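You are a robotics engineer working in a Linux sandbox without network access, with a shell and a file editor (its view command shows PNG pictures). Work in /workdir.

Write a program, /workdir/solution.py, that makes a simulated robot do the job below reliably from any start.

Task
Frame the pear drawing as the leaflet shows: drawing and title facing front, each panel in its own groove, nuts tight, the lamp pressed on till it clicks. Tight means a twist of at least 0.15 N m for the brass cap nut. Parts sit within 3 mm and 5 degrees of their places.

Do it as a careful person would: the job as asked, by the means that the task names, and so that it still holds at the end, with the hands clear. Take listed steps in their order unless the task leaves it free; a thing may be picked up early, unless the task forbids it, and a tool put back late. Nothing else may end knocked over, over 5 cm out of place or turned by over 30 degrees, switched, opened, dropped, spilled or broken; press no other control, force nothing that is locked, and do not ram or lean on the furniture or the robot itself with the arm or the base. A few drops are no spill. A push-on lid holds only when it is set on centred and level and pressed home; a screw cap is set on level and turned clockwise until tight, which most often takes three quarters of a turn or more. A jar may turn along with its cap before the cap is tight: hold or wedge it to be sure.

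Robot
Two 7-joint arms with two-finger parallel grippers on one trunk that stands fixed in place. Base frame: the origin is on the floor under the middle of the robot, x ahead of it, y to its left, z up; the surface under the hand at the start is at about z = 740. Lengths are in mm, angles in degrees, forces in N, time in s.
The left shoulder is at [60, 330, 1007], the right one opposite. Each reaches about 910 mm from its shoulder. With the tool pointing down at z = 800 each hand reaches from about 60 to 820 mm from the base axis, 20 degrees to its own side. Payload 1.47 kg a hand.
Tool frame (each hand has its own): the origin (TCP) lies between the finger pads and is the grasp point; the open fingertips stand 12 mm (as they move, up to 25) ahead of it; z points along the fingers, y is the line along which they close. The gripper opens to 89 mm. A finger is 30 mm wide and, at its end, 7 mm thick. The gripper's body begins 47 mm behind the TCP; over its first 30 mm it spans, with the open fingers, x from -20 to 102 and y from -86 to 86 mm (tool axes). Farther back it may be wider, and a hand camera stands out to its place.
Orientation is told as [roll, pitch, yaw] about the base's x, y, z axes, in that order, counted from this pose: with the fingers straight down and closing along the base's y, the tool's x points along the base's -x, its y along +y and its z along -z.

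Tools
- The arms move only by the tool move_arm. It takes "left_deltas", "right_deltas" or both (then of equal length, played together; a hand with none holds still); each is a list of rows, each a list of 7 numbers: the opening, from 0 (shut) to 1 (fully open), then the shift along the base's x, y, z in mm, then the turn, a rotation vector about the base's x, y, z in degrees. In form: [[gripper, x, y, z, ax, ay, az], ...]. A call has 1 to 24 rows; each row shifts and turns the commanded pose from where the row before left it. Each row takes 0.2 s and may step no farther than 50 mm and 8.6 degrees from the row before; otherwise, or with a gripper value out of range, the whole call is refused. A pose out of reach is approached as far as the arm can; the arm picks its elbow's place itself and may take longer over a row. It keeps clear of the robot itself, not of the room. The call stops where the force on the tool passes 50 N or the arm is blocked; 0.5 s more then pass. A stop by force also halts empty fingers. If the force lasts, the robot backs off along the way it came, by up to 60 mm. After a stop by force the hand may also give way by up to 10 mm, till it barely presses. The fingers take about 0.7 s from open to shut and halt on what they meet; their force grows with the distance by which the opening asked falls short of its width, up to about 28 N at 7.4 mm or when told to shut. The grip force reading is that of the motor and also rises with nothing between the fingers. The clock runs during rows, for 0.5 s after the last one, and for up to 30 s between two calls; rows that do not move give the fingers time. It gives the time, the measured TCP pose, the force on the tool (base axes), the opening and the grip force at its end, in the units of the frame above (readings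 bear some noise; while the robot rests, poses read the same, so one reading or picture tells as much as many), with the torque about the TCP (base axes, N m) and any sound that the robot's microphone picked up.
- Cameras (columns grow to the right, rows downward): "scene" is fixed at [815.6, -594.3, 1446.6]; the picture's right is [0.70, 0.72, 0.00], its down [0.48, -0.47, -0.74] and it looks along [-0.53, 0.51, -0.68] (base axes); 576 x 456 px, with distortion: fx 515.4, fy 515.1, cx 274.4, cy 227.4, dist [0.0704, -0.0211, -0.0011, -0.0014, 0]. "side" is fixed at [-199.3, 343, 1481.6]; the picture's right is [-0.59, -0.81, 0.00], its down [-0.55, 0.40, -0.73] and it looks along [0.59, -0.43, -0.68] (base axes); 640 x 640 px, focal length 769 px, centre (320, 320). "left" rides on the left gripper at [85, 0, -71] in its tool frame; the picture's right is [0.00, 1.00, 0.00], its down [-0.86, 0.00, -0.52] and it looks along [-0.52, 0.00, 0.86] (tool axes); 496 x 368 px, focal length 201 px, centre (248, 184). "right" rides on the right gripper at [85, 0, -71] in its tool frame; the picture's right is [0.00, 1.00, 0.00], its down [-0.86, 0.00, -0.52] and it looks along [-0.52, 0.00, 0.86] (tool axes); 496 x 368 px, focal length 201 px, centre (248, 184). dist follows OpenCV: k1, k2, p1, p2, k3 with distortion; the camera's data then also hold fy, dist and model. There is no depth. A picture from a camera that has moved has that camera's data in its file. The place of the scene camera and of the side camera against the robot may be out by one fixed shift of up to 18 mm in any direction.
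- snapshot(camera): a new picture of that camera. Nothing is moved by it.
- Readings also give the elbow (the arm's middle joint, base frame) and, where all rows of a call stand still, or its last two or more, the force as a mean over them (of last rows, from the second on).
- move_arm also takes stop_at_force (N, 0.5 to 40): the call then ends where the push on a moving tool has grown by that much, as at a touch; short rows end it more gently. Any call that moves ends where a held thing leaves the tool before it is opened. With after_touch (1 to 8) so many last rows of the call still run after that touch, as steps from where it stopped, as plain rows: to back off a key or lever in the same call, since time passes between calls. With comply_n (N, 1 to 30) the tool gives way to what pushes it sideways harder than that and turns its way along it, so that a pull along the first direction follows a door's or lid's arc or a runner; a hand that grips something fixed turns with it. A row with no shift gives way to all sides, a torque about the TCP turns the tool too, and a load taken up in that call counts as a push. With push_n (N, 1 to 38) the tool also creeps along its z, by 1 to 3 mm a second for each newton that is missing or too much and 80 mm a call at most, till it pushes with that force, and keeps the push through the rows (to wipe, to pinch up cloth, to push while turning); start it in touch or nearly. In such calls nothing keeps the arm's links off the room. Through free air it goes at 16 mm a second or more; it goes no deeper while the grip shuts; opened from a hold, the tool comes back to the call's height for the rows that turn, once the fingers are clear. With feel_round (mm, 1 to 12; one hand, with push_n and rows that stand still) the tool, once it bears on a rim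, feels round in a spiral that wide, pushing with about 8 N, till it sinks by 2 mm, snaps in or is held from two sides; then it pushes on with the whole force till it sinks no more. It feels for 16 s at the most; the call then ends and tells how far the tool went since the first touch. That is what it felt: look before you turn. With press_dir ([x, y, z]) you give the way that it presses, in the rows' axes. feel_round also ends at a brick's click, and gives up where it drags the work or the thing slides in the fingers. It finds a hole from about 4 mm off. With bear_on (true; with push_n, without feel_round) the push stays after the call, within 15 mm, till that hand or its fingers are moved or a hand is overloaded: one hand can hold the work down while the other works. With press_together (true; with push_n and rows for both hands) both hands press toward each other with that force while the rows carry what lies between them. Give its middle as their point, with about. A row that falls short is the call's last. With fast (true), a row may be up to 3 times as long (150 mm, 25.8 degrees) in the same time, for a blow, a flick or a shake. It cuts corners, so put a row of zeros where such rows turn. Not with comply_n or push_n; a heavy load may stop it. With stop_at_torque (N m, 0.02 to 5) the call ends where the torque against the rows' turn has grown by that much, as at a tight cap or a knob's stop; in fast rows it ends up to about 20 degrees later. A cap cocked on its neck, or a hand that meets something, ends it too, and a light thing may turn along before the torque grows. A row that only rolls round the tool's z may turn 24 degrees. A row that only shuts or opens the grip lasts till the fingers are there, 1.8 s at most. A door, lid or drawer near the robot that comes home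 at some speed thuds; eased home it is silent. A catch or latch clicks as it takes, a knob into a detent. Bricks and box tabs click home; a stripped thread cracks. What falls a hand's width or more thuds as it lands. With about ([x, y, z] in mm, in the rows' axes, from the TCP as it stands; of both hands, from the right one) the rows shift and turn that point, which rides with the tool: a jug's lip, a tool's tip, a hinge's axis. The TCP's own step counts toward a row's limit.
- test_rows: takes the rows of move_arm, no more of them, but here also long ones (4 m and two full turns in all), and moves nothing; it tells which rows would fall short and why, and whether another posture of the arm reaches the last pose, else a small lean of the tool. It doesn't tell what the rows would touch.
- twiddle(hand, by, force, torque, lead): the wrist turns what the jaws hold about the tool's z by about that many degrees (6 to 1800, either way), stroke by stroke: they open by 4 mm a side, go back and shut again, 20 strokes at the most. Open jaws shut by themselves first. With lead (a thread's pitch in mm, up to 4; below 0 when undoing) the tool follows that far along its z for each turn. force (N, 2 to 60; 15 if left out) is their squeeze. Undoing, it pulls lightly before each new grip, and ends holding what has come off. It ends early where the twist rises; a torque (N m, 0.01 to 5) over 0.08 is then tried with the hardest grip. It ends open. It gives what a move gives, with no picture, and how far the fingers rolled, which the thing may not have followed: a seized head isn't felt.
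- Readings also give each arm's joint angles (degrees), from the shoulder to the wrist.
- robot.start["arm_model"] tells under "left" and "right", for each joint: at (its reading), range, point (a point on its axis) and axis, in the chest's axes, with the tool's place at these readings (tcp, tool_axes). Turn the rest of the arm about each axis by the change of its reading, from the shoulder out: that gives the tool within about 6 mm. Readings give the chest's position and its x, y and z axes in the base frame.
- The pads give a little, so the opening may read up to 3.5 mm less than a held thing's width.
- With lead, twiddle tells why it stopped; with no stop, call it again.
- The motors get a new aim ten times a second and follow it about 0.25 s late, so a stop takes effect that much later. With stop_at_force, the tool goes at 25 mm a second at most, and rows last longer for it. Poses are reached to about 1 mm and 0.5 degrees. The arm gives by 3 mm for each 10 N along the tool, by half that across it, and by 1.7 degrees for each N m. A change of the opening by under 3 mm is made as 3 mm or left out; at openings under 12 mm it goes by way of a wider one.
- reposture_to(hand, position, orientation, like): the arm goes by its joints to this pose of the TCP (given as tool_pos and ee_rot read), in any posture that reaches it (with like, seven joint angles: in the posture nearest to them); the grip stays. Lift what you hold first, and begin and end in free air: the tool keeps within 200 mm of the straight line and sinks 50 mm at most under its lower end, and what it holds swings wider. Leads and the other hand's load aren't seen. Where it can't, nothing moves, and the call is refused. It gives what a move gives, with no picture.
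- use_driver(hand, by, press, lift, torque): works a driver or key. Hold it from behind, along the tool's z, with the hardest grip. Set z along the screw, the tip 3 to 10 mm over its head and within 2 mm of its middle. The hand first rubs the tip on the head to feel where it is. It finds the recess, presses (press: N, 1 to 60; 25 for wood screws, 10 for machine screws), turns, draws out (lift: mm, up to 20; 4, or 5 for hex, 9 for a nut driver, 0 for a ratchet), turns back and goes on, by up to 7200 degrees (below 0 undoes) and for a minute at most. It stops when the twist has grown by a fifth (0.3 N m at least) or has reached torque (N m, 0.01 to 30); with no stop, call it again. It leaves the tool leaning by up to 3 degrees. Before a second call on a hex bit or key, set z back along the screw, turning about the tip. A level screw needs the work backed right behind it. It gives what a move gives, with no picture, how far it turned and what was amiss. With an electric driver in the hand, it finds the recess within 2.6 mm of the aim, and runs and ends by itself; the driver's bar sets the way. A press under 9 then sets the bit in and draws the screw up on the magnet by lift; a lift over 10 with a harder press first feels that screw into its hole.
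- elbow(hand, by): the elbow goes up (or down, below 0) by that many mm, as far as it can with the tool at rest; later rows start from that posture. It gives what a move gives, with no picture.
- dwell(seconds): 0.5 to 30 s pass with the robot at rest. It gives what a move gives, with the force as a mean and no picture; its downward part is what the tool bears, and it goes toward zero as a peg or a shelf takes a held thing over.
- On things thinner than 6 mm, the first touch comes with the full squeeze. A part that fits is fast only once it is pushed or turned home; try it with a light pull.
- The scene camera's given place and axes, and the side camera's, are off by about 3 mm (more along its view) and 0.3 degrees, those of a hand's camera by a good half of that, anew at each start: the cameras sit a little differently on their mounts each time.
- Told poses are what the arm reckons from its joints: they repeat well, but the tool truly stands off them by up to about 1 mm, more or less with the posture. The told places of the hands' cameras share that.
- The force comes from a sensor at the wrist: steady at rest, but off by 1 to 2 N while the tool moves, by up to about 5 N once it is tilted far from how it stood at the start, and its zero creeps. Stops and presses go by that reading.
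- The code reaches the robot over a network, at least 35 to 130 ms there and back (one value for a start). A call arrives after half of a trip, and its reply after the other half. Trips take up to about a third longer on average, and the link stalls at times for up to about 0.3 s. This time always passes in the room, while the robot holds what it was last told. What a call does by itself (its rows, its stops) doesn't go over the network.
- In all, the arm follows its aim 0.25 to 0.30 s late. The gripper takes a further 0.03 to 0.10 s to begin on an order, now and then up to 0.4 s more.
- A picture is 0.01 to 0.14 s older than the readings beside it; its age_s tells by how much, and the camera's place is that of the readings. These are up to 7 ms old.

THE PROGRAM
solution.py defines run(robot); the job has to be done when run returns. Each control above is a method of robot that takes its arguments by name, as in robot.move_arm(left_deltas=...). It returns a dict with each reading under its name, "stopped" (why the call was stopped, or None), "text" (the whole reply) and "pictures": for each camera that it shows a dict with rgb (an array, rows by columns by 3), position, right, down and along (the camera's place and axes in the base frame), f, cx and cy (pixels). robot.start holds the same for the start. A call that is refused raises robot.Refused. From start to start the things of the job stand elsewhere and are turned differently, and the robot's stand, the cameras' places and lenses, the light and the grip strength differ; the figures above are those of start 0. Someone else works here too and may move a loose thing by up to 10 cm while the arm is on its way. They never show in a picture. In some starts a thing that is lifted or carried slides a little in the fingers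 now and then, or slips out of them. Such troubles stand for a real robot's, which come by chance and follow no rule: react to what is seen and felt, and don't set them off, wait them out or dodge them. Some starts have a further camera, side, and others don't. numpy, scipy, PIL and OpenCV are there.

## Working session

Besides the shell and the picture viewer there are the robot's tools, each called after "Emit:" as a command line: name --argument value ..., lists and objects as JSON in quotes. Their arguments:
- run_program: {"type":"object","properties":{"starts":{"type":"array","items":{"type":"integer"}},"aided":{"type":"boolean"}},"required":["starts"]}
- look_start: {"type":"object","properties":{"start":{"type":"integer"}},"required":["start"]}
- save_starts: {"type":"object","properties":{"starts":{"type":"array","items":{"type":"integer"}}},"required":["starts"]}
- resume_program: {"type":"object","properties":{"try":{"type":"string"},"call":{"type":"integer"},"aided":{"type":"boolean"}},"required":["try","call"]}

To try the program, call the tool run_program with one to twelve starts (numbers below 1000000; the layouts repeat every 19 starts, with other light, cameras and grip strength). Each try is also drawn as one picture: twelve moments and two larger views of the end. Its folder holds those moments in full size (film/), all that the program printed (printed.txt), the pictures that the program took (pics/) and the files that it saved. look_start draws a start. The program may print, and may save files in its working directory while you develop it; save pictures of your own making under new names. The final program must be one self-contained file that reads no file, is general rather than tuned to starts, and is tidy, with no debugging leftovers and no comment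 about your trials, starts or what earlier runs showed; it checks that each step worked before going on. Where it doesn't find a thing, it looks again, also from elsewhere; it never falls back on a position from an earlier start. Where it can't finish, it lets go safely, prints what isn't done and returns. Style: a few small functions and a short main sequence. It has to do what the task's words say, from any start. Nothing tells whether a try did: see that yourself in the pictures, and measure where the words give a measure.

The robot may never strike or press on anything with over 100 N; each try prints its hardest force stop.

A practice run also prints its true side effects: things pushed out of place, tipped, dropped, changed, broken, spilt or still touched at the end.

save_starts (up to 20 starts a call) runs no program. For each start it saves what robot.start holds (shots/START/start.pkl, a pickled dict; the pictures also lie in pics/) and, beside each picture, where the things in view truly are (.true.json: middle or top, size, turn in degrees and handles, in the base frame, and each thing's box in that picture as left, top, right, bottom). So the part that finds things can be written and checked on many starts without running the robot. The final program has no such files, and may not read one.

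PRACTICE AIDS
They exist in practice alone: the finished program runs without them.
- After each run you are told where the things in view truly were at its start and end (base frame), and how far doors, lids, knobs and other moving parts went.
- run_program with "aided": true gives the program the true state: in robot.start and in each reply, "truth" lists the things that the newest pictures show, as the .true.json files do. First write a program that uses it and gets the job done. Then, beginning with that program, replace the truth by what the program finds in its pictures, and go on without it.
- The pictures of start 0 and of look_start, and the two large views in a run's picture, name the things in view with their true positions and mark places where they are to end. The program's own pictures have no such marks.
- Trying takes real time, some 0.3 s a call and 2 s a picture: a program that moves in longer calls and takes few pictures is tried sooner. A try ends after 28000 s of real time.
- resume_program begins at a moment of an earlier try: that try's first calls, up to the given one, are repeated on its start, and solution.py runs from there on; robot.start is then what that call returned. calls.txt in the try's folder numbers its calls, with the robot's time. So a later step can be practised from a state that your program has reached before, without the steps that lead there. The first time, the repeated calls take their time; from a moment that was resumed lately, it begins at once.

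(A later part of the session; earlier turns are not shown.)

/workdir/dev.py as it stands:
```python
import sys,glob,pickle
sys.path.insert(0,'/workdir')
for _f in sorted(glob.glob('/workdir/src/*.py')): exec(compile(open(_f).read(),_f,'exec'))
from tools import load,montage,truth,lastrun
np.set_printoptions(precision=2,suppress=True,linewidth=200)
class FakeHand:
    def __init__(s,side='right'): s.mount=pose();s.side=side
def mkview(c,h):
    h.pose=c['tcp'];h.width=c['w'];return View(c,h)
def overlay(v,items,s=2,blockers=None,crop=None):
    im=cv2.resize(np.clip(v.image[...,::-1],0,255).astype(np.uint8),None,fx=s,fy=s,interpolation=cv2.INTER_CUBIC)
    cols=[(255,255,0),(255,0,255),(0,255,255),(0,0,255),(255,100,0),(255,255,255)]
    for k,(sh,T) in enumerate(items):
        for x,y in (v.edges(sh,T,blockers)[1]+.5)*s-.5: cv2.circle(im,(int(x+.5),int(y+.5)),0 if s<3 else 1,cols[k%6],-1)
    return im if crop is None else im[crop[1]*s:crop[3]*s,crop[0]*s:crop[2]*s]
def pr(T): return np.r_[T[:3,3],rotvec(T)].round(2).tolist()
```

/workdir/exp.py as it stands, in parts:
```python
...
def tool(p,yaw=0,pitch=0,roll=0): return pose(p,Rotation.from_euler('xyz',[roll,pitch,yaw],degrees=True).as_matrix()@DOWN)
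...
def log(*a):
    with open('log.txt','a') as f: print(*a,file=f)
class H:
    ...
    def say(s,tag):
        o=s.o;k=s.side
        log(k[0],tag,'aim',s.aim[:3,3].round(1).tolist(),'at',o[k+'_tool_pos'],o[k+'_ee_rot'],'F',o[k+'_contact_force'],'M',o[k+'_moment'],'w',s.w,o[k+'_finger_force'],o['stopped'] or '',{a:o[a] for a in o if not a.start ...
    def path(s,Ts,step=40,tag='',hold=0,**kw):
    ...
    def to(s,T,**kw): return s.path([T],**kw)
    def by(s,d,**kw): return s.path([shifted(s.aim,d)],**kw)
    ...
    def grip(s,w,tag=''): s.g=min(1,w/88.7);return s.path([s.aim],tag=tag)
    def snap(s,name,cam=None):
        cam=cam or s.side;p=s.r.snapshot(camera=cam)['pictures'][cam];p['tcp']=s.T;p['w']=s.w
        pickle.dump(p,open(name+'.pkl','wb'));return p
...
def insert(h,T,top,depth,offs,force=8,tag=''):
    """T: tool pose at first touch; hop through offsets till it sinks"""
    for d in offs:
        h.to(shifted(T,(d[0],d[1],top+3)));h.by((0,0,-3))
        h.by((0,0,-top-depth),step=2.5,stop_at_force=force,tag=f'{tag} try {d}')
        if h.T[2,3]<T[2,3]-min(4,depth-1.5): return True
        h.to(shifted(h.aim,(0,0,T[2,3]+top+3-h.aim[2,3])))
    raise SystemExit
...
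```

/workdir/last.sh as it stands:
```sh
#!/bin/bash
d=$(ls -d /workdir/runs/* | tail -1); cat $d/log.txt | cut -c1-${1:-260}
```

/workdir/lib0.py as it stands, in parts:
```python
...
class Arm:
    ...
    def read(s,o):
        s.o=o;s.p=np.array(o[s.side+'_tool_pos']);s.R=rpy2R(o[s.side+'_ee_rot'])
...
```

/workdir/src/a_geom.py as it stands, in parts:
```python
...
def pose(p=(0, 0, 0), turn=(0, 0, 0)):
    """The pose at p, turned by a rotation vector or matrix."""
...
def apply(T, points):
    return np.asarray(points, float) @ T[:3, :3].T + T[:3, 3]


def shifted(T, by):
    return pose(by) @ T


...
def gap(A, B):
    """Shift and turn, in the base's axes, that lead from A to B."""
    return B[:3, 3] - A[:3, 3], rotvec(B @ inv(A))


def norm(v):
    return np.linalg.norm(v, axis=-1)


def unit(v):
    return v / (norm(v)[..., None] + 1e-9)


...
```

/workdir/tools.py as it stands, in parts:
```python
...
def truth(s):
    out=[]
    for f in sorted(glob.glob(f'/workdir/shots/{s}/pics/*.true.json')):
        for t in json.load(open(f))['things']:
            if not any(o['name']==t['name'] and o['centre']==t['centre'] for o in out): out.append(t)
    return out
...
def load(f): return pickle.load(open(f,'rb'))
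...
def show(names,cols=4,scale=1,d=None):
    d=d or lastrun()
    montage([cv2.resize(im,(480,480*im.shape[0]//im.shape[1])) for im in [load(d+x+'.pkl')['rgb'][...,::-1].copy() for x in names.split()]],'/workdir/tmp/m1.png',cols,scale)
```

```bash
cd /workdir && ./last.sh
```

```text
{'name': 'grooved post', 'centre': [405.0, -151.0, 857.0], 'size': [22.0, 40.0, 206.0], 'yaw': 90.0, 'tilt': 0, 'foot_top_z': [754.0, 960.0]}
{'name': 'grooved post', 'centre': [401.0, 62.0, 886.0], 'size': [22.0, 40.0, 206.0], 'yaw': -90.0, 'tilt': 4, 'foot_top_z': [782.0, 990.0]}
r post2 try (0, 0) aim [379.6, 60.8, 912.5] at [379.9, 61.8, 912.5] [-0.1, -47.5, -0.1] F [0.2, -0.3, 0.6] M [-0.02, 0.04, 0.01] w 22.0 28.0 TOUCH row 6  {'truth': [{'name': 'short bottom rail', 'centre': [405.0, -45.0, 776.0], 'size': [189.0, 40.0, 16.0], 'ya
r post2 try (-2, 0) aim [377.6, 60.8, 904.6] at [377.5, 61.2, 904.6] [-0.1, -47.3, -0.1] F [-0.2, 0.0, -0.5] M [-0.04, 0.19, -0.02] w 22.0 27.6  {'truth': [{'name': 'short bottom rail', 'centre': [405.0, -45.0, 776.0], 'size': [189.0, 40.0, 16.0], 'yaw': -90.0
r  press aim [377.6, 60.8, 901.1] at [377.8, 61.5, 901.1] [0.0, -47.5, -0.1] F [0.6, 0.1, -0.3] M [-0.02, 0.04, 0.01] w 22.0 28.3 TOUCH row 5  {'truth': [{'name': 'short bottom rail', 'centre': [405.0, -45.0, 776.0], 'size': [189.0, 40.0, 16.0], 'yaw': -90.0, 
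r open aim [377.6, 60.8, 901.1] at [377.8, 61.5, 901.1] [0.0, -47.5, -0.1] F [0.0, 0.1, 0.6] M [-0.02, 0.09, 0.0] w 40.4 0.0  {'truth': [{'name': 'short bottom rail', 'centre': [405.0, -45.0, 776.0], 'size': [189.0, 40.0, 16.0], 'yaw': -90.0, 'tilt': 0, 'foot_
l  aim [390.5, 309.0, 1056.5] at [390.5, 309.0, 1056.5] [0.0, 0.2, -82.2] F [-0.2, 0.2, 0.4] M [-0.03, -0.04, 0.0] w 88.8 0.0  {'left hand out of reach, approached as far as the arm can': "row 12 (row 12: the arm would meet the robot's body; short by 13.0 mm a
l  aim [391.3, 308.7, 1055.4] at [391.3, 308.7, 1055.4] [0.0, 0.2, -82.1] F [0.0, 0.0, 0.4] M [-0.01, 0.0, 0.01] w 22.0 0.1  {'left hand out of reach, approached as far as the arm can': "row 1 (row 1: the arm would meet the robot's body; short by 34.0 mm and 2
l  aim [391.3, 308.7, 1055.5] at [391.3, 308.7, 1055.5] [0.0, 0.2, -82.1] F [-0.5, -0.1, 0.4] M [0.0, -0.08, 0.02] w 22.0 0.0  {'left hand out of reach, approached as far as the arm can': "row 1 (row 1: the arm would meet the robot's body; short by 15.0 mm and
l panel aim [391.3, 308.7, 1055.5] at [391.3, 308.7, 1055.5] [0.0, 0.2, -82.1] F [0.0, -0.1, 0.6] M [0.0, -0.01, 0.01] w 0.0 22.6  {'truth': [{'name': 'short bottom rail', 'centre': [405.0, -45.0, 776.0], 'size': [189.0, 40.0, 16.0], 'yaw': -90.0, 'tilt': 0, '
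l  aim [391.1, 308.2, 1125.1] at [391.1, 308.2, 1125.1] [0.0, 0.2, -82.1] F [0.5, 0.1, 0.2] M [-0.02, 0.07, 0.01] w 0.0 22.5  {'left hand out of reach, approached as far as the arm can': "row 2 (row 2: the arm would meet the robot's body; short by 20.0 mm and 
l  aim [408.2, 38.8, 1123.5] at [408.2, 38.8, 1123.5] [0.2, 0.1, -87.6] F [0.2, 0.3, 0.3] M [-0.04, 0.05, 0.01] w 0.0 23.2  {'left hand out of reach, approached as far as the arm can': 'row 12 (row 12: joint 1, 7 at its end (1 is at the shoulder); short by 13.
l  aim [407.7, 30.1, 1120.3] at [407.7, 30.1, 1120.3] [-0.2, -0.3, -87.6] F [0.1, 0.5, 0.5] M [-0.08, 0.0, 0.02] w 0.0 22.0  {'left hand out of reach, approached as far as the arm can': 'row 1 (row 1: joint 1, 7 at its end (1 is at the shoulder); short by 20.0
l  aim [407.1, 20.9, 1116.6] at [407.1, 20.9, 1116.6] [-0.2, -0.3, -87.6] F [0.0, 0.2, 0.5] M [-0.02, 0.0, 0.0] w 0.0 23.0  {'left hand out of reach, approached as far as the arm can': 'row 1 (row 1: joint 1, 7 at its end (1 is at the shoulder); short by 30.0 
l panel try (0, 0) aim [407.1, 20.9, 1096.6] at [407.1, 21.0, 1097.1] [-0.2, -0.3, -87.6] F [0.3, -0.1, 0.4] M [0.02, 0.04, 0.02] w 0.0 22.7  {'truth': [{'name': 'short bottom rail', 'centre': [405.0, -45.0, 776.0], 'size': [189.0, 40.0, 16.0], 'yaw': -90.0, '
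l  aim [407.3, 8.1, 1098.9] at [407.3, 8.1, 1098.9] [-0.2, -0.3, -88.1] F [-0.1, 0.1, 0.1] M [-0.02, -0.02, 0.0] w 0.0 22.6  {'left hand out of reach, approached as far as the arm can': 'row 1 (row 1: joint 1, 7 at its end (1 is at the shoulder); short by 20.0
l panel try (0, -1.5) aim [407.3, 8.1, 1078.9] at [407.5, 7.8, 1079.3] [-0.2, -0.3, -88.1] F [0.2, 0.0, 0.6] M [0.0, 0.02, 0.02] w 0.0 22.6  {'truth': [{'name': 'short bottom rail', 'centre': [405.0, -45.0, 776.0], 'size': [189.0, 40.0, 16.0], 'yaw': -90.0, 't
l down aim [411.8, -33.8, 984.0] at [411.8, -33.8, 984.0] [-0.1, -0.3, -89.1] F [-0.1, 0.0, 0.7] M [0.0, -0.02, 0.01] w 0.0 22.6  {'left hand out of reach, approached as far as the arm can': 'row 12 (row 12: joint 1, 7 at its end (1 is at the shoulder); short 
l open aim [411.8, -33.8, 984.0] at [411.7, -33.8, 984.0] [0.2, 0.1, -89.1] F [-0.3, 0.1, 0.5] M [-0.01, -0.06, 0.01] w 22.0 0.1  {'truth': [{'name': 'short bottom rail', 'centre': [405.0, -45.0, 776.0], 'size': [189.0, 40.0, 16.0], 'yaw': -90.0, 'tilt': 0, 'f
l  aim [409.9, -33.8, 1023.9] at [409.9, -33.8, 1023.9] [0.5, -0.2, -88.6] F [0.2, -0.1, 0.2] M [0.02, 0.02, 0.02] w 22.0 0.0  {'left hand out of reach, approached as far as the arm can': 'row 2 (row 2: joint 1, 7 at its end (1 is at the shoulder); short by 20
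l  aim [417.9, 12.6, 1023.6] at [417.9, 12.6, 1023.6] [0.3, -0.3, -88.6] F [0.0, 0.0, 0.4] M [0.0, 0.01, 0.01] w 22.0 0.2  {'left hand out of reach, approached as far as the arm can': 'row 2 (row 2: joint 1, 7 at its end (1 is at the shoulder); short by 23.0 m
l  aim [404.4, 107.4, 1017.6] at [404.4, 107.4, 1017.6] [1.9, -0.5, -88.4] F [-0.1, -0.3, 0.4] M [0.05, -0.02, 0.01] w 22.0 0.2 stopped in row 4 (left hand): the arm was blocked (forearm on something outside); the commanded pose is now the measured one {'the l
l  aim [401.1, 130.7, 1009.8] at [401.1, 130.7, 1009.8] [3.1, -0.8, -88.2] F [-0.4, 0.3, 0.5] M [-0.05, -0.07, 0.02] w 22.0 0.1 stopped in row 4 (left hand): the arm was blocked (forearm on something outside); the commanded pose is now the measured one {'the l
l panel aim [401.1, 130.7, 1009.8] at [401.3, 130.9, 1010.2] [3.2, -0.8, -88.2] F [0.2, 0.1, 0.4] M [-0.02, 0.02, 0.02] w 0.0 22.8  {'the left forearm leant on something, up to 20 N': '', 'stops so far': 2, 'truth': [{'name': 'short bottom rail', 'centre': [40
l  aim [401.3, 131.1, 1185.8] at [401.3, 131.1, 1185.8] [3.0, -0.8, -88.3] F [-0.1, 0.0, 0.0] M [0.0, -0.02, 0.0] w 0.0 22.5  {'left hand out of reach, approached as far as the arm can': "row 6 (row 6: the arm would meet the robot's body; short by 14.0 mm and 
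l  aim [400.9, 87.4, 1169.7] at [400.9, 87.4, 1169.7] [2.4, -0.9, -88.3] F [-0.1, 0.1, 0.6] M [0.01, -0.02, 0.01] w 0.0 23.2  {'left hand out of reach, approached as far as the arm can': 'row 3 (row 3: joint 1, 7 at its end (1 is at the shoulder); short by 24.
l  aim [401.0, 63.2, 1155.4] at [401.0, 63.2, 1155.4] [2.0, -0.5, -88.3] F [-0.1, -0.3, 0.7] M [0.05, -0.01, 0.02] w 0.0 23.0  {'left hand out of reach, approached as far as the arm can': 'row 1 (row 1: joint 1, 7 at its end (1 is at the shoulder); short by 10
l  aim [400.6, 45.0, 1145.3] at [400.6, 45.0, 1145.3] [1.3, -0.6, -88.2] F [0.0, 0.1, 0.7] M [-0.01, 0.0, 0.01] w 0.0 22.3  {'left hand out of reach, approached as far as the arm can': 'row 1 (row 1: joint 1, 7 at its end (1 is at the shoulder); short by 11.0 
l panel try (0, 0) aim [400.6, 45.0, 1125.3] at [400.6, 45.3, 1125.3] [1.3, -0.7, -88.2] F [0.0, -0.3, 0.4] M [0.06, -0.03, 0.02] w 0.0 22.4  {'stops so far': 2, 'truth': [{'name': 'short bottom rail', 'centre': [405.0, -45.0, 776.0], 'size': [189.0, 40.0, 16.
l  aim [402.9, 4.3, 1098.6] at [402.9, 4.3, 1098.6] [0.8, -0.4, -88.9] F [0.0, 0.3, 0.4] M [-0.04, 0.0, 0.03] w 0.0 23.2  {'left hand out of reach, approached as far as the arm can': 'row 2 (row 2: joint 1, 7 at its end (1 is at the shoulder); short by 21.0 mm
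l panel try (0, -1.5) aim [402.9, 4.3, 1078.6] at [402.2, 5.2, 1078.3] [0.8, -0.4, -88.8] F [0.1, -0.2, 0.6] M [0.03, 0.01, 0.03] w 0.0 23.0  {'stops so far': 2, 'truth': [{'name': 'short bottom rail', 'centre': [405.0, -45.0, 776.0], 'size': [189.0, 40.0, 16.
l down aim [408.7, -45.0, 958.5] at [407.3, -45.2, 961.1] [0.5, -0.2, -90.0] F [0.0, 0.0, 0.6] M [-0.01, -0.01, 0.02] w 0.0 23.0  {'the left forearm leant on something, up to 15 N': '', 'stops so far': 2, 'truth': [{'name': 'short bottom rail', 'centre': [405.
l open aim [408.7, -45.0, 958.5] at [407.9, -44.7, 960.1] [0.3, 0.0, -89.5] F [0.0, -0.1, 1.1] M [0.02, -0.01, 0.02] w 22.0 0.0  {'the left forearm leant on something, up to 14 N': '', 'stops so far': 2, 'truth': [{'name': 'short bottom rail', 'centre': [405.0
l  aim [406.6, -44.2, 998.9] at [406.6, -44.2, 998.9] [0.2, 0.1, -89.5] F [0.1, -0.3, 0.4] M [0.04, 0.01, 0.02] w 22.0 0.0  {'left hand out of reach, approached as far as the arm can': 'row 2 (row 2: joint 1, 7 at its end (1 is at the shoulder); short by 20.0 
l  aim [342.5, 239.5, 968.0] at [342.5, 239.5, 968.0] [0.2, -0.1, -90.0] F [0.4, 0.1, 0.8] M [-0.01, 0.06, 0.02] w 22.0 0.1  {'left hand out of reach, approached as far as the arm can': 'row 2 (row 2: joint 2, 7 at its end (1 is at the shoulder); short by 9.0 
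l  aim [342.2, 238.3, 965.2] at [342.2, 238.3, 965.2] [-0.3, 0.1, -89.4] F [0.1, -0.1, 0.4] M [0.01, 0.02, 0.02] w 22.0 0.2  {'left hand out of reach, approached as far as the arm can': 'row 1 (row 1: joint 2, 7 at its end (1 is at the shoulder); short by 12.0
l panel aim [342.2, 238.3, 965.2] at [342.2, 238.3, 965.2] [-0.3, 0.1, -89.4] F [0.2, -0.2, 0.3] M [0.03, 0.04, 0.02] w 0.0 22.1  {'stops so far': 2, 'truth': [{'name': 'short bottom rail', 'centre': [405.0, -45.0, 776.0], 'size': [189.0, 40.0, 16.0], 'yaw': -
l  aim [386.2, 14.6, 1135.0] at [386.2, 14.6, 1135.0] [0.0, -0.1, -90.0] F [0.0, -0.4, 0.6] M [0.06, 0.0, 0.01] w 0.0 23.0  {'left hand out of reach, approached as far as the arm can': 'row 10 (row 10: joint 1, 7 at its end (1 is at the shoulder); short by 13.
l  aim [386.8, 5.4, 1127.9] at [386.8, 5.4, 1127.9] [0.3, -0.3, -89.5] F [0.2, -0.2, 0.5] M [0.03, 0.04, 0.02] w 0.0 22.2  {'left hand out of reach, approached as far as the arm can': 'row 1 (row 1: joint 1, 7 at its end (1 is at the shoulder); short by 24.0 m
l  aim [388.2, -2.0, 1122.5] at [388.2, -2.0, 1122.5] [0.3, -0.3, -89.4] F [0.5, -0.1, 0.5] M [0.02, 0.07, 0.02] w 0.0 22.9  {'left hand out of reach, approached as far as the arm can': 'row 1 (row 1: joint 1, 7 at its end (1 is at the shoulder); short by 21.0
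l panel try (0, 0) aim [388.2, -2.0, 1102.5] at [388.2, -1.5, 1102.9] [0.3, -0.3, -89.5] F [0.1, -0.5, 0.4] M [0.07, 0.01, 0.02] w 0.0 23.0  {'stops so far': 2, 'truth': [{'name': 'short bottom rail', 'centre': [405.0, -45.0, 776.0], 'size': [189.0, 40.0, 16.0
l  aim [391.8, -16.7, 1098.4] at [391.8, -16.7, 1098.4] [0.3, -0.2, -89.4] F [-0.1, -0.1, 0.7] M [0.01, 0.0, 0.01] w 0.0 23.0  {'left hand out of reach, approached as far as the arm can': 'row 1 (row 1: joint 1, 7 at its end (1 is at the shoulder); short by 8.
l panel try (0, -1.5) aim [391.8, -16.7, 1078.4] at [391.9, -16.5, 1078.3] [0.3, -0.3, -89.4] F [-0.1, 0.0, 0.4] M [0.0, -0.03, 0.02] w 0.0 22.3  {'stops so far': 2, 'truth': [{'name': 'short bottom rail', 'centre': [405.0, -45.0, 776.0], 'size': [189.0, 40.0,
l down aim [401.2, -45.0, 958.5] at [400.4, -45.3, 958.7] [-0.2, 0.1, -89.9] F [0.1, -0.2, 0.8] M [0.01, 0.02, 0.04] w 0.0 22.7  {'stops so far': 2, 'truth': [{'name': 'short bottom rail', 'centre': [405.0, -45.0, 776.0], 'size': [189.0, 40.0, 16.0], 'yaw': -9
l open aim [401.2, -45.0, 958.5] at [400.4, -45.3, 958.7] [-0.2, 0.1, -89.9] F [0.1, -0.2, 0.9] M [0.03, 0.01, 0.03] w 22.0 0.0  {'stops so far': 2, 'truth': [{'name': 'short bottom rail', 'centre': [405.0, -45.0, 776.0], 'size': [189.0, 40.0, 16.0], 'yaw': -9
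l  aim [376.6, 239.1, 992.9] at [376.6, 239.1, 992.9] [-0.1, -0.1, -89.8] F [0.1, -0.1, 0.4] M [0.02, 0.01, 0.02] w 22.0 0.0  {'left hand out of reach, approached as far as the arm can': 'row 2 (row 2: joint 2, 7 at its end (1 is at the shoulder); short by 23.
l  aim [377.5, 237.9, 991.1] at [377.5, 237.9, 991.1] [-0.4, 0.3, -89.8] F [-0.2, 0.2, 0.4] M [-0.02, -0.02, 0.02] w 22.0 0.1  {'left hand out of reach, approached as far as the arm can': 'row 1 (row 1: joint 2, 7 at its end (1 is at the shoulder); short by 13
l panel aim [377.5, 237.9, 991.1] at [377.5, 237.9, 991.1] [-0.4, 0.3, -89.8] F [-0.3, 0.2, 0.3] M [-0.02, -0.03, 0.02] w 0.0 22.4  {'the left forearm leant on something, up to 5 N': '', 'stops so far': 2, 'truth': [{'name': 'short bottom rail', 'centre': [405
l  aim [376.3, 238.7, 1197.1] at [376.3, 238.7, 1197.1] [-0.5, 0.3, -89.9] F [0.1, -0.2, 0.5] M [0.01, 0.01, 0.02] w 0.0 22.1  {'left hand out of reach, approached as far as the arm can': "row 7 (row 7: the arm would meet the robot's body; short by 9.0 mm and 
l  aim [388.6, 23.3, 1140.1] at [388.6, 23.3, 1140.1] [0.2, 0.1, -89.4] F [0.0, -0.3, 0.6] M [0.03, 0.0, 0.01] w 0.0 22.6  {'left hand out of reach, approached as far as the arm can': 'row 10 (row 10: joint 1, 7 at its end (1 is at the shoulder); short by 22.0
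l  aim [388.3, 9.4, 1130.2] at [388.3, 9.4, 1130.2] [0.2, 0.1, -89.3] F [0.0, -0.4, 0.3] M [0.05, 0.0, 0.02] w 0.0 22.5  {'left hand out of reach, approached as far as the arm can': 'row 1 (row 1: joint 1, 7 at its end (1 is at the shoulder); short by 9.0 mm a
l  aim [388.5, 0.6, 1125.0] at [388.5, 0.6, 1125.0] [0.1, 0.1, -89.3] F [-0.1, 0.3, 0.8] M [-0.04, -0.02, 0.01] w 0.0 22.9  {'left hand out of reach, approached as far as the arm can': 'row 1 (row 1: joint 1, 7 at its end (1 is at the shoulder); short by 21.0 
l panel try (0, 0) aim [388.5, 0.6, 1105.0] at [388.5, 0.7, 1105.0] [0.2, 0.1, -89.3] F [0.4, 0.1, 0.4] M [-0.01, 0.06, 0.01] w 0.0 22.4  {'stops so far': 2, 'truth': [{'name': 'short bottom rail', 'centre': [405.0, -45.0, 776.0], 'size': [189.0, 40.0, 16.0], 
l  aim [389.2, -22.3, 1098.1] at [389.2, -22.3, 1098.1] [-0.1, -0.3, -89.4] F [0.2, 0.0, 0.4] M [0.0, 0.04, 0.01] w 0.0 22.9  {'left hand out of reach, approached as far as the arm can': 'row 2 (row 2: joint 1, 7 at its end (1 is at the shoulder); short by 25.
l panel try (0, -1.5) aim [389.2, -22.3, 1078.1] at [389.9, -21.8, 1078.4] [-0.2, -0.3, -89.3] F [0.0, -0.2, 0.6] M [0.03, 0.0, 0.02] w 0.0 22.6  {'stops so far': 2, 'truth': [{'name': 'short bottom rail', 'centre': [405.0, -45.0, 776.0], 'size': [189.0, 40.0,
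l down aim [393.8, -45.0, 958.5] at [394.5, -44.1, 959.1] [0.3, -0.2, -89.9] F [0.3, 0.0, 0.5] M [0.0, 0.04, 0.02] w 0.0 22.8  {'stops so far': 2, 'truth': [{'name': 'short bottom rail', 'centre': [405.0, -45.0, 776.0], 'size': [189.0, 40.0, 16.0], 'yaw': -90.
l open aim [393.8, -45.0, 958.5] at [394.5, -44.1, 959.1] [0.3, -0.2, -89.9] F [0.4, 0.4, 0.4] M [-0.05, 0.05, 0.02] w 22.0 0.1  {'stops so far': 2, 'truth': [{'name': 'short bottom rail', 'centre': [405.0, -45.0, 776.0], 'size': [189.0, 40.0, 16.0], 'yaw': -9
l  aim [410.2, 96.2, 1027.0] at [410.2, 96.2, 1027.0] [1.5, -1.1, -89.5] F [0.3, -0.2, 0.7] M [0.03, 0.04, 0.02] w 22.0 0.1 stopped in row 6 (left hand): the arm was blocked (forearm on something outside); the commanded pose is now the measured one {'left hand
```

```bash
cd /workdir
sed -i "s/'chest','text','stopped','pict','clock'))/'chest','text','stopped','pict','clock','truth','stops'))/" exp.py
cat > src/d_arm.py <<'E'


# ---------------------------------------------------------------- an arm's kinematics

class Arm:
    """Works on whole batches of postures (n x 7, degrees)."""

    def __init__(self, start, side):
        model = start["arm_model"][side]
        chest = pose(start["chest position"], np.transpose(start["chest axes"]))
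        self.at, self.range = np.array(model["at"]), np.array(model["range"])
        self.points = apply(chest, model["point"])
        self.axes = unit(np.array(model["axis"]) @ chest[:3, :3].T)
        self.cross = np.cross(np.eye(3), self.axes[:, None])
        self.tool = tool_pose(start, side)

    def chain(self, q):
        """The tool's poses, and each joint's point and axis."""
        a = np.radians(q - self.at)[..., None, None]
        links = np.tile(np.eye(4), (len(q), 7, 1, 1))
        links[..., :3, :3] += np.sin(a) * self.cross + (1 - np.cos(a)) * (self.cross @ self.cross)
        links[..., :3, 3] = self.points - np.einsum("njab,jb->nja", links[..., :3, :3], self.points)
        for j in range(1, 7):
            links[:, j] = links[:, j - 1] @ links[:, j]
        points = np.einsum("njab,jb->nja", links[..., :3, :3], self.points) + links[..., :3, 3]
        return links[:, 6] @ self.tool, points, np.einsum("njab,jb->nja", links[..., :3, :3], self.axes)

    def solve(self, targets, q, rounds=12, rest=None):
        """Postures near q that put the tool at the targets, and by how much they miss (mm)."""
        q = np.array(np.broadcast_to(q, (len(targets), 7)), float)
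        for k in range(rounds + 1):
            T, points, axes = self.chain(q)
            turn = Rotation.from_matrix(targets[:, :3, :3] @ T[:, :3, :3].transpose(0, 2, 1)).as_rotvec()
            error = np.c_[targets[:, :3, 3] - T[:, :3, 3], 300 * turn]
            if k == rounds:
                return q, norm(error)
            J = np.concatenate([np.cross(axes, T[:, None, :3, 3] - points), 300 * axes], 2)
            drift = np.zeros_like(q) if rest is None or k > rounds - 4 else np.radians(rest(q))
            error = error * np.minimum(1, 150 / (norm(error)[:, None] + 1e-9)) - np.einsum("nja,nj->na", J, drift)
            step = J @ np.linalg.solve(J.transpose(0, 2, 1) @ J + 100 * np.eye(6), error[..., None])
            q = np.clip(q + np.degrees(step[..., 0] + drift), *self.range.T)


def tool_pose(reply, side):
    turn = Rotation.from_euler("xyz", reply[side + "_ee_rot"], degrees=True).as_matrix()
    return pose(reply[side + "_tool_pos"], turn @ np.diag([-1.0, 1, -1]))
E
cat > tmp/t1.py <<'E'
exec(open('/workdir/dev.py').read())
s=load('shots/16/start.pkl')
arms={k:Arm(s,k) for k in('left','right')}
for f in sorted(glob.glob('runs/0*16/moves.pk')):
    for side,q0,T0,rows,q1 in load(f):
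        if side=='left' and '012' in f: continue
        A=arms[side];q=np.array([q0]);T=T0.copy()
        e0=norm(A.chain(q)[0][0,:3,3]-T0[:3,3])
        for r in rows:
            T=pose(T[:3,3]+r[1:4],pose(turn=r[4:])[:3,:3]@T[:3,:3]);q,e=A.solve(T[None],q,3)
        if np.abs(np.array(q1)-q0).max()>15: print(f[5:8],side[0],len(rows),'fk%.1f'%e0,np.round(q1).astype(int),'pred-err',np.round(q[0]-q1).astype(int))
E
python tmp/t1.py
```

```text
007 l 5 fk0.2 [  52  -60  -31  125  -29  108 -154] pred-err [1 0 0 0 0 1 0]
007 r 16 fk0.4 [ 45  -2  16 141   1  42 -39] pred-err [ 1  0 -1  0  0  0  0]
007 r 8 fk2.0 [ 37  14  11 110 -19  76 -33] pred-err [0 0 0 0 0 0 0]
007 r 4 fk1.7 [ 28  10  11 133  -4  37 -48] pred-err [0 0 0 0 0 0 0]
007 r 11 fk1.3 [ 14 -13  -3 122  -1  71 -79] pred-err [0 0 0 0 0 0 0]
007 r 5 fk1.6 [ 14  -8  -3 133   0  55 -79] pred-err [0 0 0 0 0 0 0]
007 r 9 fk1.0 [ 32  11  18 106  -4  63 -38] pred-err [0 0 0 0 1 0 0]
008 r 11 fk1.0 [ 31  10  19 103  -3  68 -39] pred-err [0 0 0 0 0 0 0]
009 r 12 fk1.0 [  8 -14  10 127   3  67  16] pred-err [0 0 0 0 0 0 0]
009 r 12 fk0.9 [  0 -18  25 129   8  68 110] pred-err [0 0 0 0 0 0 0]
009 r 3 fk0.5 [  0 -19  24 127   8  71 110] pred-err [0 0 0 0 0 0 0]
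009 r 17 fk1.4 [ 11 -17  -6 121  -2  76 -40] pred-err [0 0 0 0 0 0 0]
009 r 17 fk1.9 [  74  -12  -75  114  -13   69 -173] pred-err [-56   9  51   0  12  -1  -2]
009 r 12 fk1.2 [ 144  -75 -109   60  -51  122 -155] pred-err [ 13  11 -33  -4  24  -6 -13]
009 r 4 fk3.9 [ 140  -62 -100   60  -41  134 -150] pred-err [ 5 -1 -4 -7  0  3 -2]
009 r 11 fk0.5 [  68  -86  -28  159  -67   79 -124] pred-err [-2  1  0  0  1 -2 -1]
009 r 6 fk1.1 [ 82 -49  -8 148 -52  75 -92] pred-err [0 0 0 0 0 0 0]
009 r 6 fk0.6 [ 78  -5 -17 127 -58  49 -82] pred-err [ 3  0 -3  0  0  0  0]
010 r 12 fk3.5 [  65  -88  -28  161  -68   77 -124] pred-err [ 1  2 -1 -2  1  0 -1]
010 r 6 fk3.7 [ 78 -50  -4 149 -52  74 -92] pred-err [ 2  1 -3 -2  1  1 -1]
010 r 6 fk3.3 [ 75  -5 -12 128 -61  50 -78] pred-err [ 2  0 -3 -1  3 -1 -4]
012 r 4 fk0.6 [ 75 -14  -1 125 -52  65 -84] pred-err [ 2  0 -1  0  0  0  0]
012 r 13 fk0.6 [ 50 -58 -31 125 -27 107 -67] pred-err [-2  1  1  0  1 -1 -1]
```

```bash
cd /workdir && sed -n '86,104p' runs/012_start16/calls.txt | cut -c1-150; python -c "
from tools import *
print([(s,[t['centre'][:2] for t in truth(s) if 'plinth' in t['name']][0]) for s in range(19)])"
```

```text
86 114.7 s move_arm
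87 117.3 s move_arm
88 115.9 s snapshot
89 117.2 s move_arm
90 117.2 s snapshot
91 118.1 s move_arm
92 118.9 s move_arm
93 120.7 s move_arm
94 121.5 s move_arm
95 122.4 s move_arm
96 123.2 s move_arm
97 125.0 s move_arm
98 126.6 s move_arm
99 127.7 s move_arm
100 128.7 s move_arm
101 130.1 s move_arm
102 133.5 s move_arm
103 136.5 s move_arm
104 137.8 s move_arm
[(0, [400.0, -95.0]), (1, [500.0, 5.0]), (2, [500.0, -45.0]), (3, [450.0, 105.0]), (4, [500.0, -45.0]), (5, [500.0, -95.0]), (6, [500.0, 5.0]), (7, [450.0, -45.0]), (8, [450.0, 5.0]), (9, [400.0, -45.0]), (10, [450.0, 5.0]), (11, [450.0, 5.0]), (12, [400.0, 5.0]), (13, [500.0, 105.0]), (14, [450.0, 55.0]), (15, [400.0, -45.0]), (16, [400.0, -45.0]), (17, [550.0, -95.0]), (18, [650.0, 5.0])]
```

```bash
cd /workdir && cat > solution.py <<'E'
exec(open('/workdir/exp.py').read())
def run(robot):
    L=H(robot,'left');R=H(robot,'right')
    L.to(tool((400,240,1020),90));L.grip(22)
    for i,(x,gx) in enumerate([(468.5,11.25),(378.5,3.75),(338,-3.75),(423.5,-11.25)]):
        L.to(tool((x,240,960),90),hold=1);L.snap(f'd{i}');L.to(tool((x,240,908.6),90),step=15);L.grip(0,'panel');L.by((0,0,40),step=10);L.by((0,0,175),step=25)
        T=tool((405+gx,-45,1090.6),90)
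        L.to(shifted(T,(0,0,33)),step=25);L.to(shifted(T,(0,0,8)),hold=1);L.snap(f'e{i}');L.snap(f'es{i}','side')
        insert(L,T,5,12,[(0,0),(0,-1.5),(0,1.5),(1,0),(-1,0),(0,3),(0,-3)],force=5,tag='panel')
        L.snap(f'f{i}')
        L.to(tool((405+gx,-45,958.5),90),step=10,stop_at_force=10,tag='down')
        L.grip(22,'open');L.by((0,0,60));L.snap(f'g{i}')
        L.to(tool((x,240,1018),90))
E
```

```text
(no output)
```

Emit:
resume_program --try "012_start16" --call 102

```text
start 16: the program ran to its end; ended at 228 s after 78 calls; force stops 0; side effects: frame mount is still touched; picture: runs/013_start16/film.png
truly, at the start (base frame, mm): short bottom rail middle [249.0, 25.0, 754.0], turned -80.0 degrees; grooved post middle [465.0, -255.0, 853.0], turned -90.0 degrees; grooved post middle [477.0, -373.0, 766.0], turned -92.0 degrees; clear pane middle [423.0, 240.0, 824.0], turned -90.0 degrees; window mount middle [337.0, 240.0, 824.0], turned -90.0 degrees; pear drawing middle [378.0, 240.0, 824.0], turned -90.0 degrees; backing board middle [468.0, 240.0, 824.0], turned -90.0 degrees; long top rail middle [234.0, -264.0, 767.0], turned 107.0 degrees; lamp arm middle [455.0, -400.0, 778.0], turned -90.0 degrees; title plate middle [260.0, 245.0, 763.0], turned -90.0 degrees; brass cap nut middle [389.0, -245.0, 756.0], turned 150.0 degrees; brass cap nut middle [370.0, -305.0, 756.0], turned -90.0 degrees; picture lamp middle [322.0, -363.0, 754.0], turned 91.0 degrees; frame plinth middle [400.0, -45.0, 762.0], turned -90.0 degrees; green parts board middle [365.0, -45.0, 758.0], turned -90.0 degrees; framing leaflet middle [687.0, -81.0, 873.0], turned -89.0 degrees
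truly, at the end (base frame, mm): short bottom rail middle [405.0, -45.0, 776.0], turned -90.0 degrees; grooved post middle [405.0, -151.0, 857.0], turned 90.0 degrees; grooved post middle [405.0, 61.0, 857.0], turned -90.0 degrees; clear pane middle [425.0, 240.0, 824.0], turned -90.0 degrees; window mount middle [399.0, -48.0, 1011.0], turned -90.0 degrees; pear drawing middle [401.0, -45.0, 858.0], turned -90.0 degrees; backing board middle [416.0, -45.0, 858.0], turned -90.0 degrees; long top rail middle [234.0, -264.0, 767.0], turned 107.0 degrees; lamp arm middle [455.0, -400.0, 778.0], turned -90.0 degrees; title plate middle [260.0, 245.0, 763.0], turned -90.0 degrees; brass cap nut middle [389.0, -245.0, 756.0], turned 150.0 degrees; brass cap nut middle [370.0, -305.0, 756.0], turned -90.0 degrees; picture lamp middle [322.0, -363.0, 754.0], turned 91.0 degrees; frame plinth middle [400.0, -45.0, 762.0], turned -90.0 degrees; green parts board middle [365.0, -45.0, 758.0], turned -90.0 degrees; framing leaflet middle [687.0, -81.0, 873.0], turned -89.0 degrees
```

```bash
cd /workdir && ./last.sh 200 | head -30
```

```text
l panel aim [468.5, 240.0, 908.6] at [468.0, 240.6, 909.0] [-0.1, 0.0, 90.0] F [1.0, -0.1, 0.4] M [-0.05, -0.03, -0.01] w 3.2 25.2  {}
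l panel try (0, 0) aim [416.2, -45.0, 1078.6] at [414.9, -45.3, 1079.2] [-0.2, 0.2, 90.0] F [0.2, -0.1, -0.4] M [0.01, -0.02, 0.02] w 2.8 25.3  {}
l down aim [416.2, -45.0, 958.5] at [414.6, -45.2, 959.6] [-0.2, 0.1, 90.0] F [0.6, -0.2, -0.3] M [0.03, 0.01, 0.03] w 2.8 25.1  {}
l open aim [416.2, -45.0, 958.5] at [414.6, -45.2, 959.6] [-0.2, 0.1, 90.0] F [0.1, 0.0, 0.7] M [0.0, 0.02, 0.03] w 22.0 0.0  {}
l panel aim [378.5, 240.0, 908.6] at [377.1, 239.9, 910.0] [-0.3, 0.1, 90.0] F [0.5, -0.2, 0.8] M [0.05, -0.11, -0.01] w 3.2 25.2  {}
l panel try (0, 0) aim [408.8, -45.0, 1078.6] at [406.7, -45.7, 1080.6] [-0.1, 0.2, 90.0] F [0.2, -0.3, 0.2] M [0.02, 0.08, 0.02] w 2.8 25.0  {}
l down aim [408.8, -45.0, 958.5] at [406.6, -45.5, 960.4] [-0.1, 0.1, 90.0] F [0.1, -0.5, -0.4] M [0.06, 0.07, 0.02] w 2.8 25.2  {}
l open aim [408.8, -45.0, 958.5] at [406.6, -45.4, 960.6] [-0.1, 0.1, 90.0] F [0.3, -0.5, 0.4] M [0.09, 0.04, 0.02] w 22.0 0.1  {}
l panel aim [338.0, 240.0, 908.6] at [336.1, 238.9, 910.4] [0.0, 0.1, 90.1] F [-0.4, 0.0, 0.2] M [-0.04, -0.07, 0.01] w 2.8 25.1  {}
l panel try (0, 0) aim [401.2, -45.0, 1093.3] at [399.5, -47.1, 1093.3] [-0.2, -0.1, 90.1] F [-0.1, 0.0, 0.9] M [0.02, -0.04, 0.03] w 2.8 25.5 TOUCH row 5  {}
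l panel try (0, -1.5) aim [401.2, -46.5, 1093.0] at [400.1, -48.3, 1093.0] [-0.1, 0.0, 90.1] F [0.0, -0.4, 1.0] M [0.06, 0.0, 0.02] w 2.8 24.9 TOUCH row 5  {}
l panel try (0, 1.5) aim [401.2, -43.5, 1093.3] at [400.0, -45.7, 1093.3] [-0.2, -0.1, 90.1] F [0.1, -0.2, 0.9] M [-0.01, -0.02, 0.0] w 2.8 25.0 TOUCH row 4  {}
l panel try (1, 0) aim [402.2, -45.0, 1092.8] at [401.0, -46.5, 1092.8] [-0.1, 0.0, 90.1] F [0.0, -0.2, 0.8] M [0.01, 0.02, 0.0] w 2.8 24.9 TOUCH row 4  {}
l panel try (-1, 0) aim [400.2, -45.0, 1093.7] at [399.2, -47.4, 1093.7] [-0.2, 0.2, 90.1] F [0.3, 0.1, 1.1] M [-0.02, 0.05, 0.01] w 2.8 25.0 TOUCH row 4  {}
l panel try (0, 3) aim [401.2, -42.0, 1093.2] at [400.0, -43.9, 1093.2] [0.0, -0.1, 90.1] F [0.1, -0.1, 0.7] M [0.01, -0.02, 0.04] w 2.8 24.2 TOUCH row 4  {}
l panel try (0, -3) aim [401.2, -48.0, 1094.1] at [400.0, -50.3, 1094.1] [0.0, 0.1, 90.1] F [0.2, 0.0, 1.4] M [-0.06, 0.02, 0.02] w 2.8 24.7 TOUCH row 4  {}
```

```bash
cd /workdir && python -c "
from tools import *
show('d0 e0 f0 g0 d1 e1 f1 g1 d2 e2 es1 es2',4)"; cat runs/013_start16/printed.txt | head
```

```text
(no output)
```

View /workdir/tmp/m1.png

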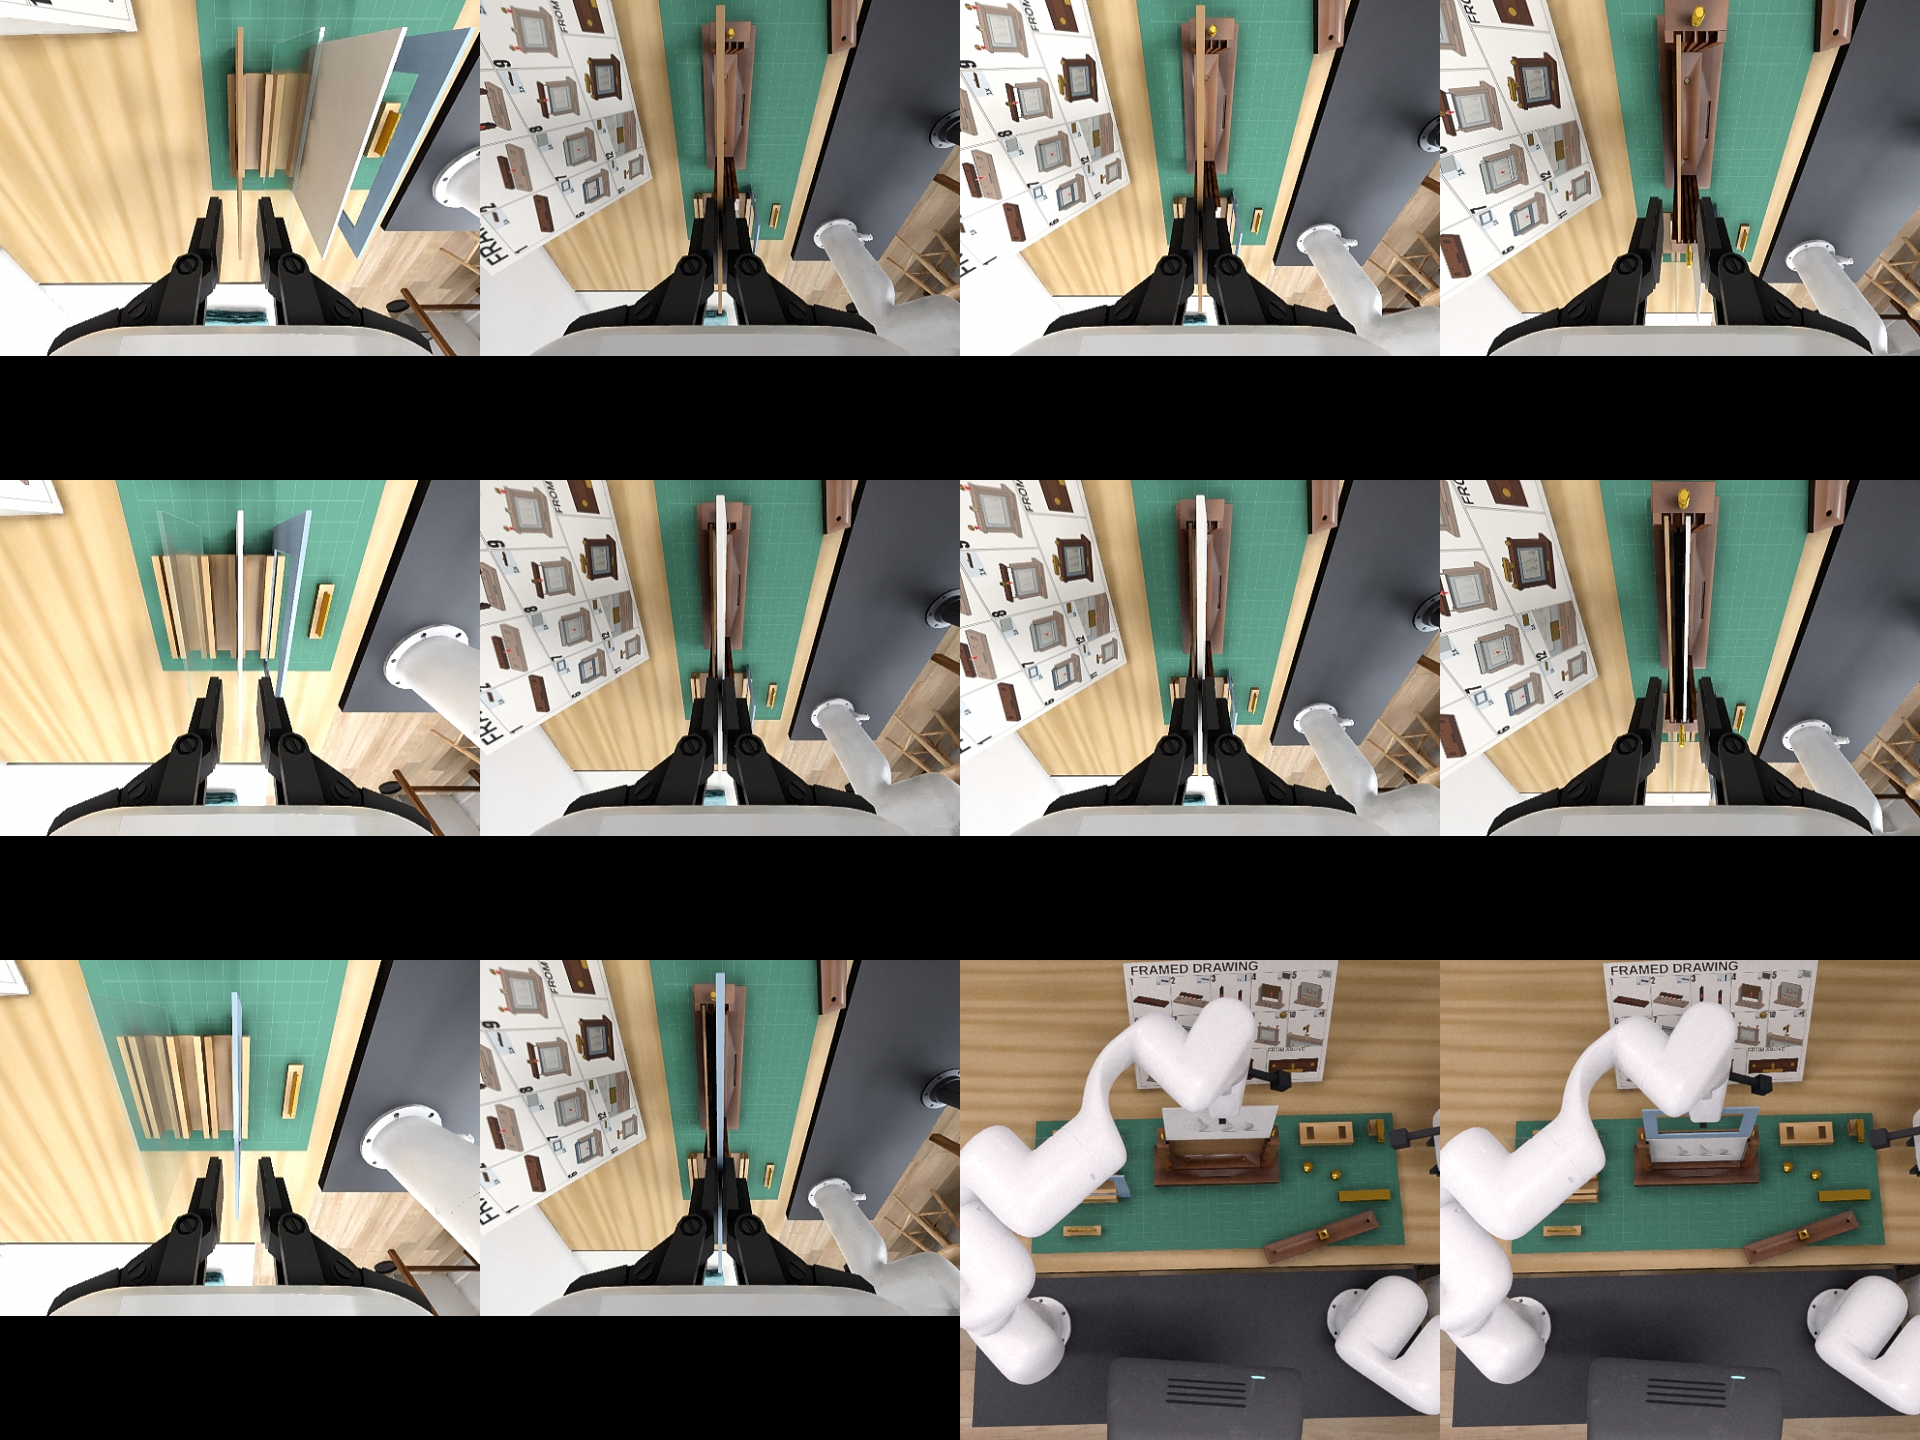

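```bash
cd /workdir && cat > solution.py <<'E'
exec(open('/workdir/exp.py').read())
def run(robot):
    L=H(robot,'left')
    def e(t): d,w=gap(L.aim,L.T);log(t,d.round(1).tolist(),w.round(1).tolist())
    A=tool((400,240,1020),90);B=tool((410,-40,1120),90)
    L.to(A);e('A');log(L.o['text'][:900])
    for k in range(3):
        L.to(B,step=25);e('B')
        L.to(L.aim);e(' still')
        L.by((0,0,-20),step=2.5);e(' down')
        L.by((0,0,-20),step=2.5,stop_at_force=5);e(' down f')
        L.by((0,0,20));e(' up')
        L.to(A);e('A')
        L.grip(22 if k%2 else 0);e(' grip')
        robot.snapshot(camera='left');L.by((0,0,-20),step=10);e(' snap')
        L.by((0,0,20),step=10,hold=2);e(' hold')
E
```

```text
(no output)
```

Emit:
resume_program --try "012_start16" --call 102

```text
start 16: the program ran to its end; ended at 186 s after 31 calls; force stops 0; side effects: none; picture: runs/014_start16/film.png
truly, at the start (base frame, mm): short bottom rail middle [249.0, 25.0, 754.0], turned -80.0 degrees; grooved post middle [465.0, -255.0, 853.0], turned -90.0 degrees; grooved post middle [477.0, -373.0, 766.0], turned -92.0 degrees; clear pane middle [423.0, 240.0, 824.0], turned -90.0 degrees; window mount middle [337.0, 240.0, 824.0], turned -90.0 degrees; pear drawing middle [378.0, 240.0, 824.0], turned -90.0 degrees; backing board middle [468.0, 240.0, 824.0], turned -90.0 degrees; long top rail middle [234.0, -264.0, 767.0], turned 107.0 degrees; lamp arm middle [455.0, -400.0, 778.0], turned -90.0 degrees; title plate middle [260.0, 245.0, 763.0], turned -90.0 degrees; brass cap nut middle [389.0, -245.0, 756.0], turned 150.0 degrees; brass cap nut middle [370.0, -305.0, 756.0], turned -90.0 degrees; picture lamp middle [322.0, -363.0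, 754.0], turned 91.0 degrees; frame plinth middle [400.0, -45.0, 762.0], turned -90.0 degrees; green parts board middle [365.0, -45.0, 758.0], turned -90.0 degrees; framing leaflet middle [687.0, -81.0, 873.0], turned -89.0 degrees
truly, at the end (base frame, mm): short bottom rail middle [405.0, -45.0, 776.0], turned -90.0 degrees; grooved post middle [405.0, -151.0, 857.0], turned 90.0 degrees; grooved post middle [405.0, 61.0, 857.0], turned -90.0 degrees; clear pane middle [423.0, 240.0, 824.0], turned -90.0 degrees; window mount middle [337.0, 240.0, 824.0], turned -90.0 degrees; pear drawing middle [378.0, 240.0, 824.0], turned -90.0 degrees; backing board middle [468.0, 240.0, 824.0], turned -90.0 degrees; long top rail middle [234.0, -264.0, 767.0], turned 107.0 degrees; lamp arm middle [455.0, -400.0, 778.0], turned -90.0 degrees; title plate middle [260.0, 245.0, 763.0], turned -90.0 degrees; brass cap nut middle [389.0, -245.0, 756.0], turned 150.0 degrees; brass cap nut middle [370.0, -305.0, 756.0], turned -90.0 degrees; picture lamp middle [322.0, -363.0, 754.0], turned 91.0 degrees; green parts board middle [365.0, -45.0, 758.0], turned -90.0 degrees; frame plinth middle [400.0, -45.0, 762.0], turned -90.0 degrees
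```

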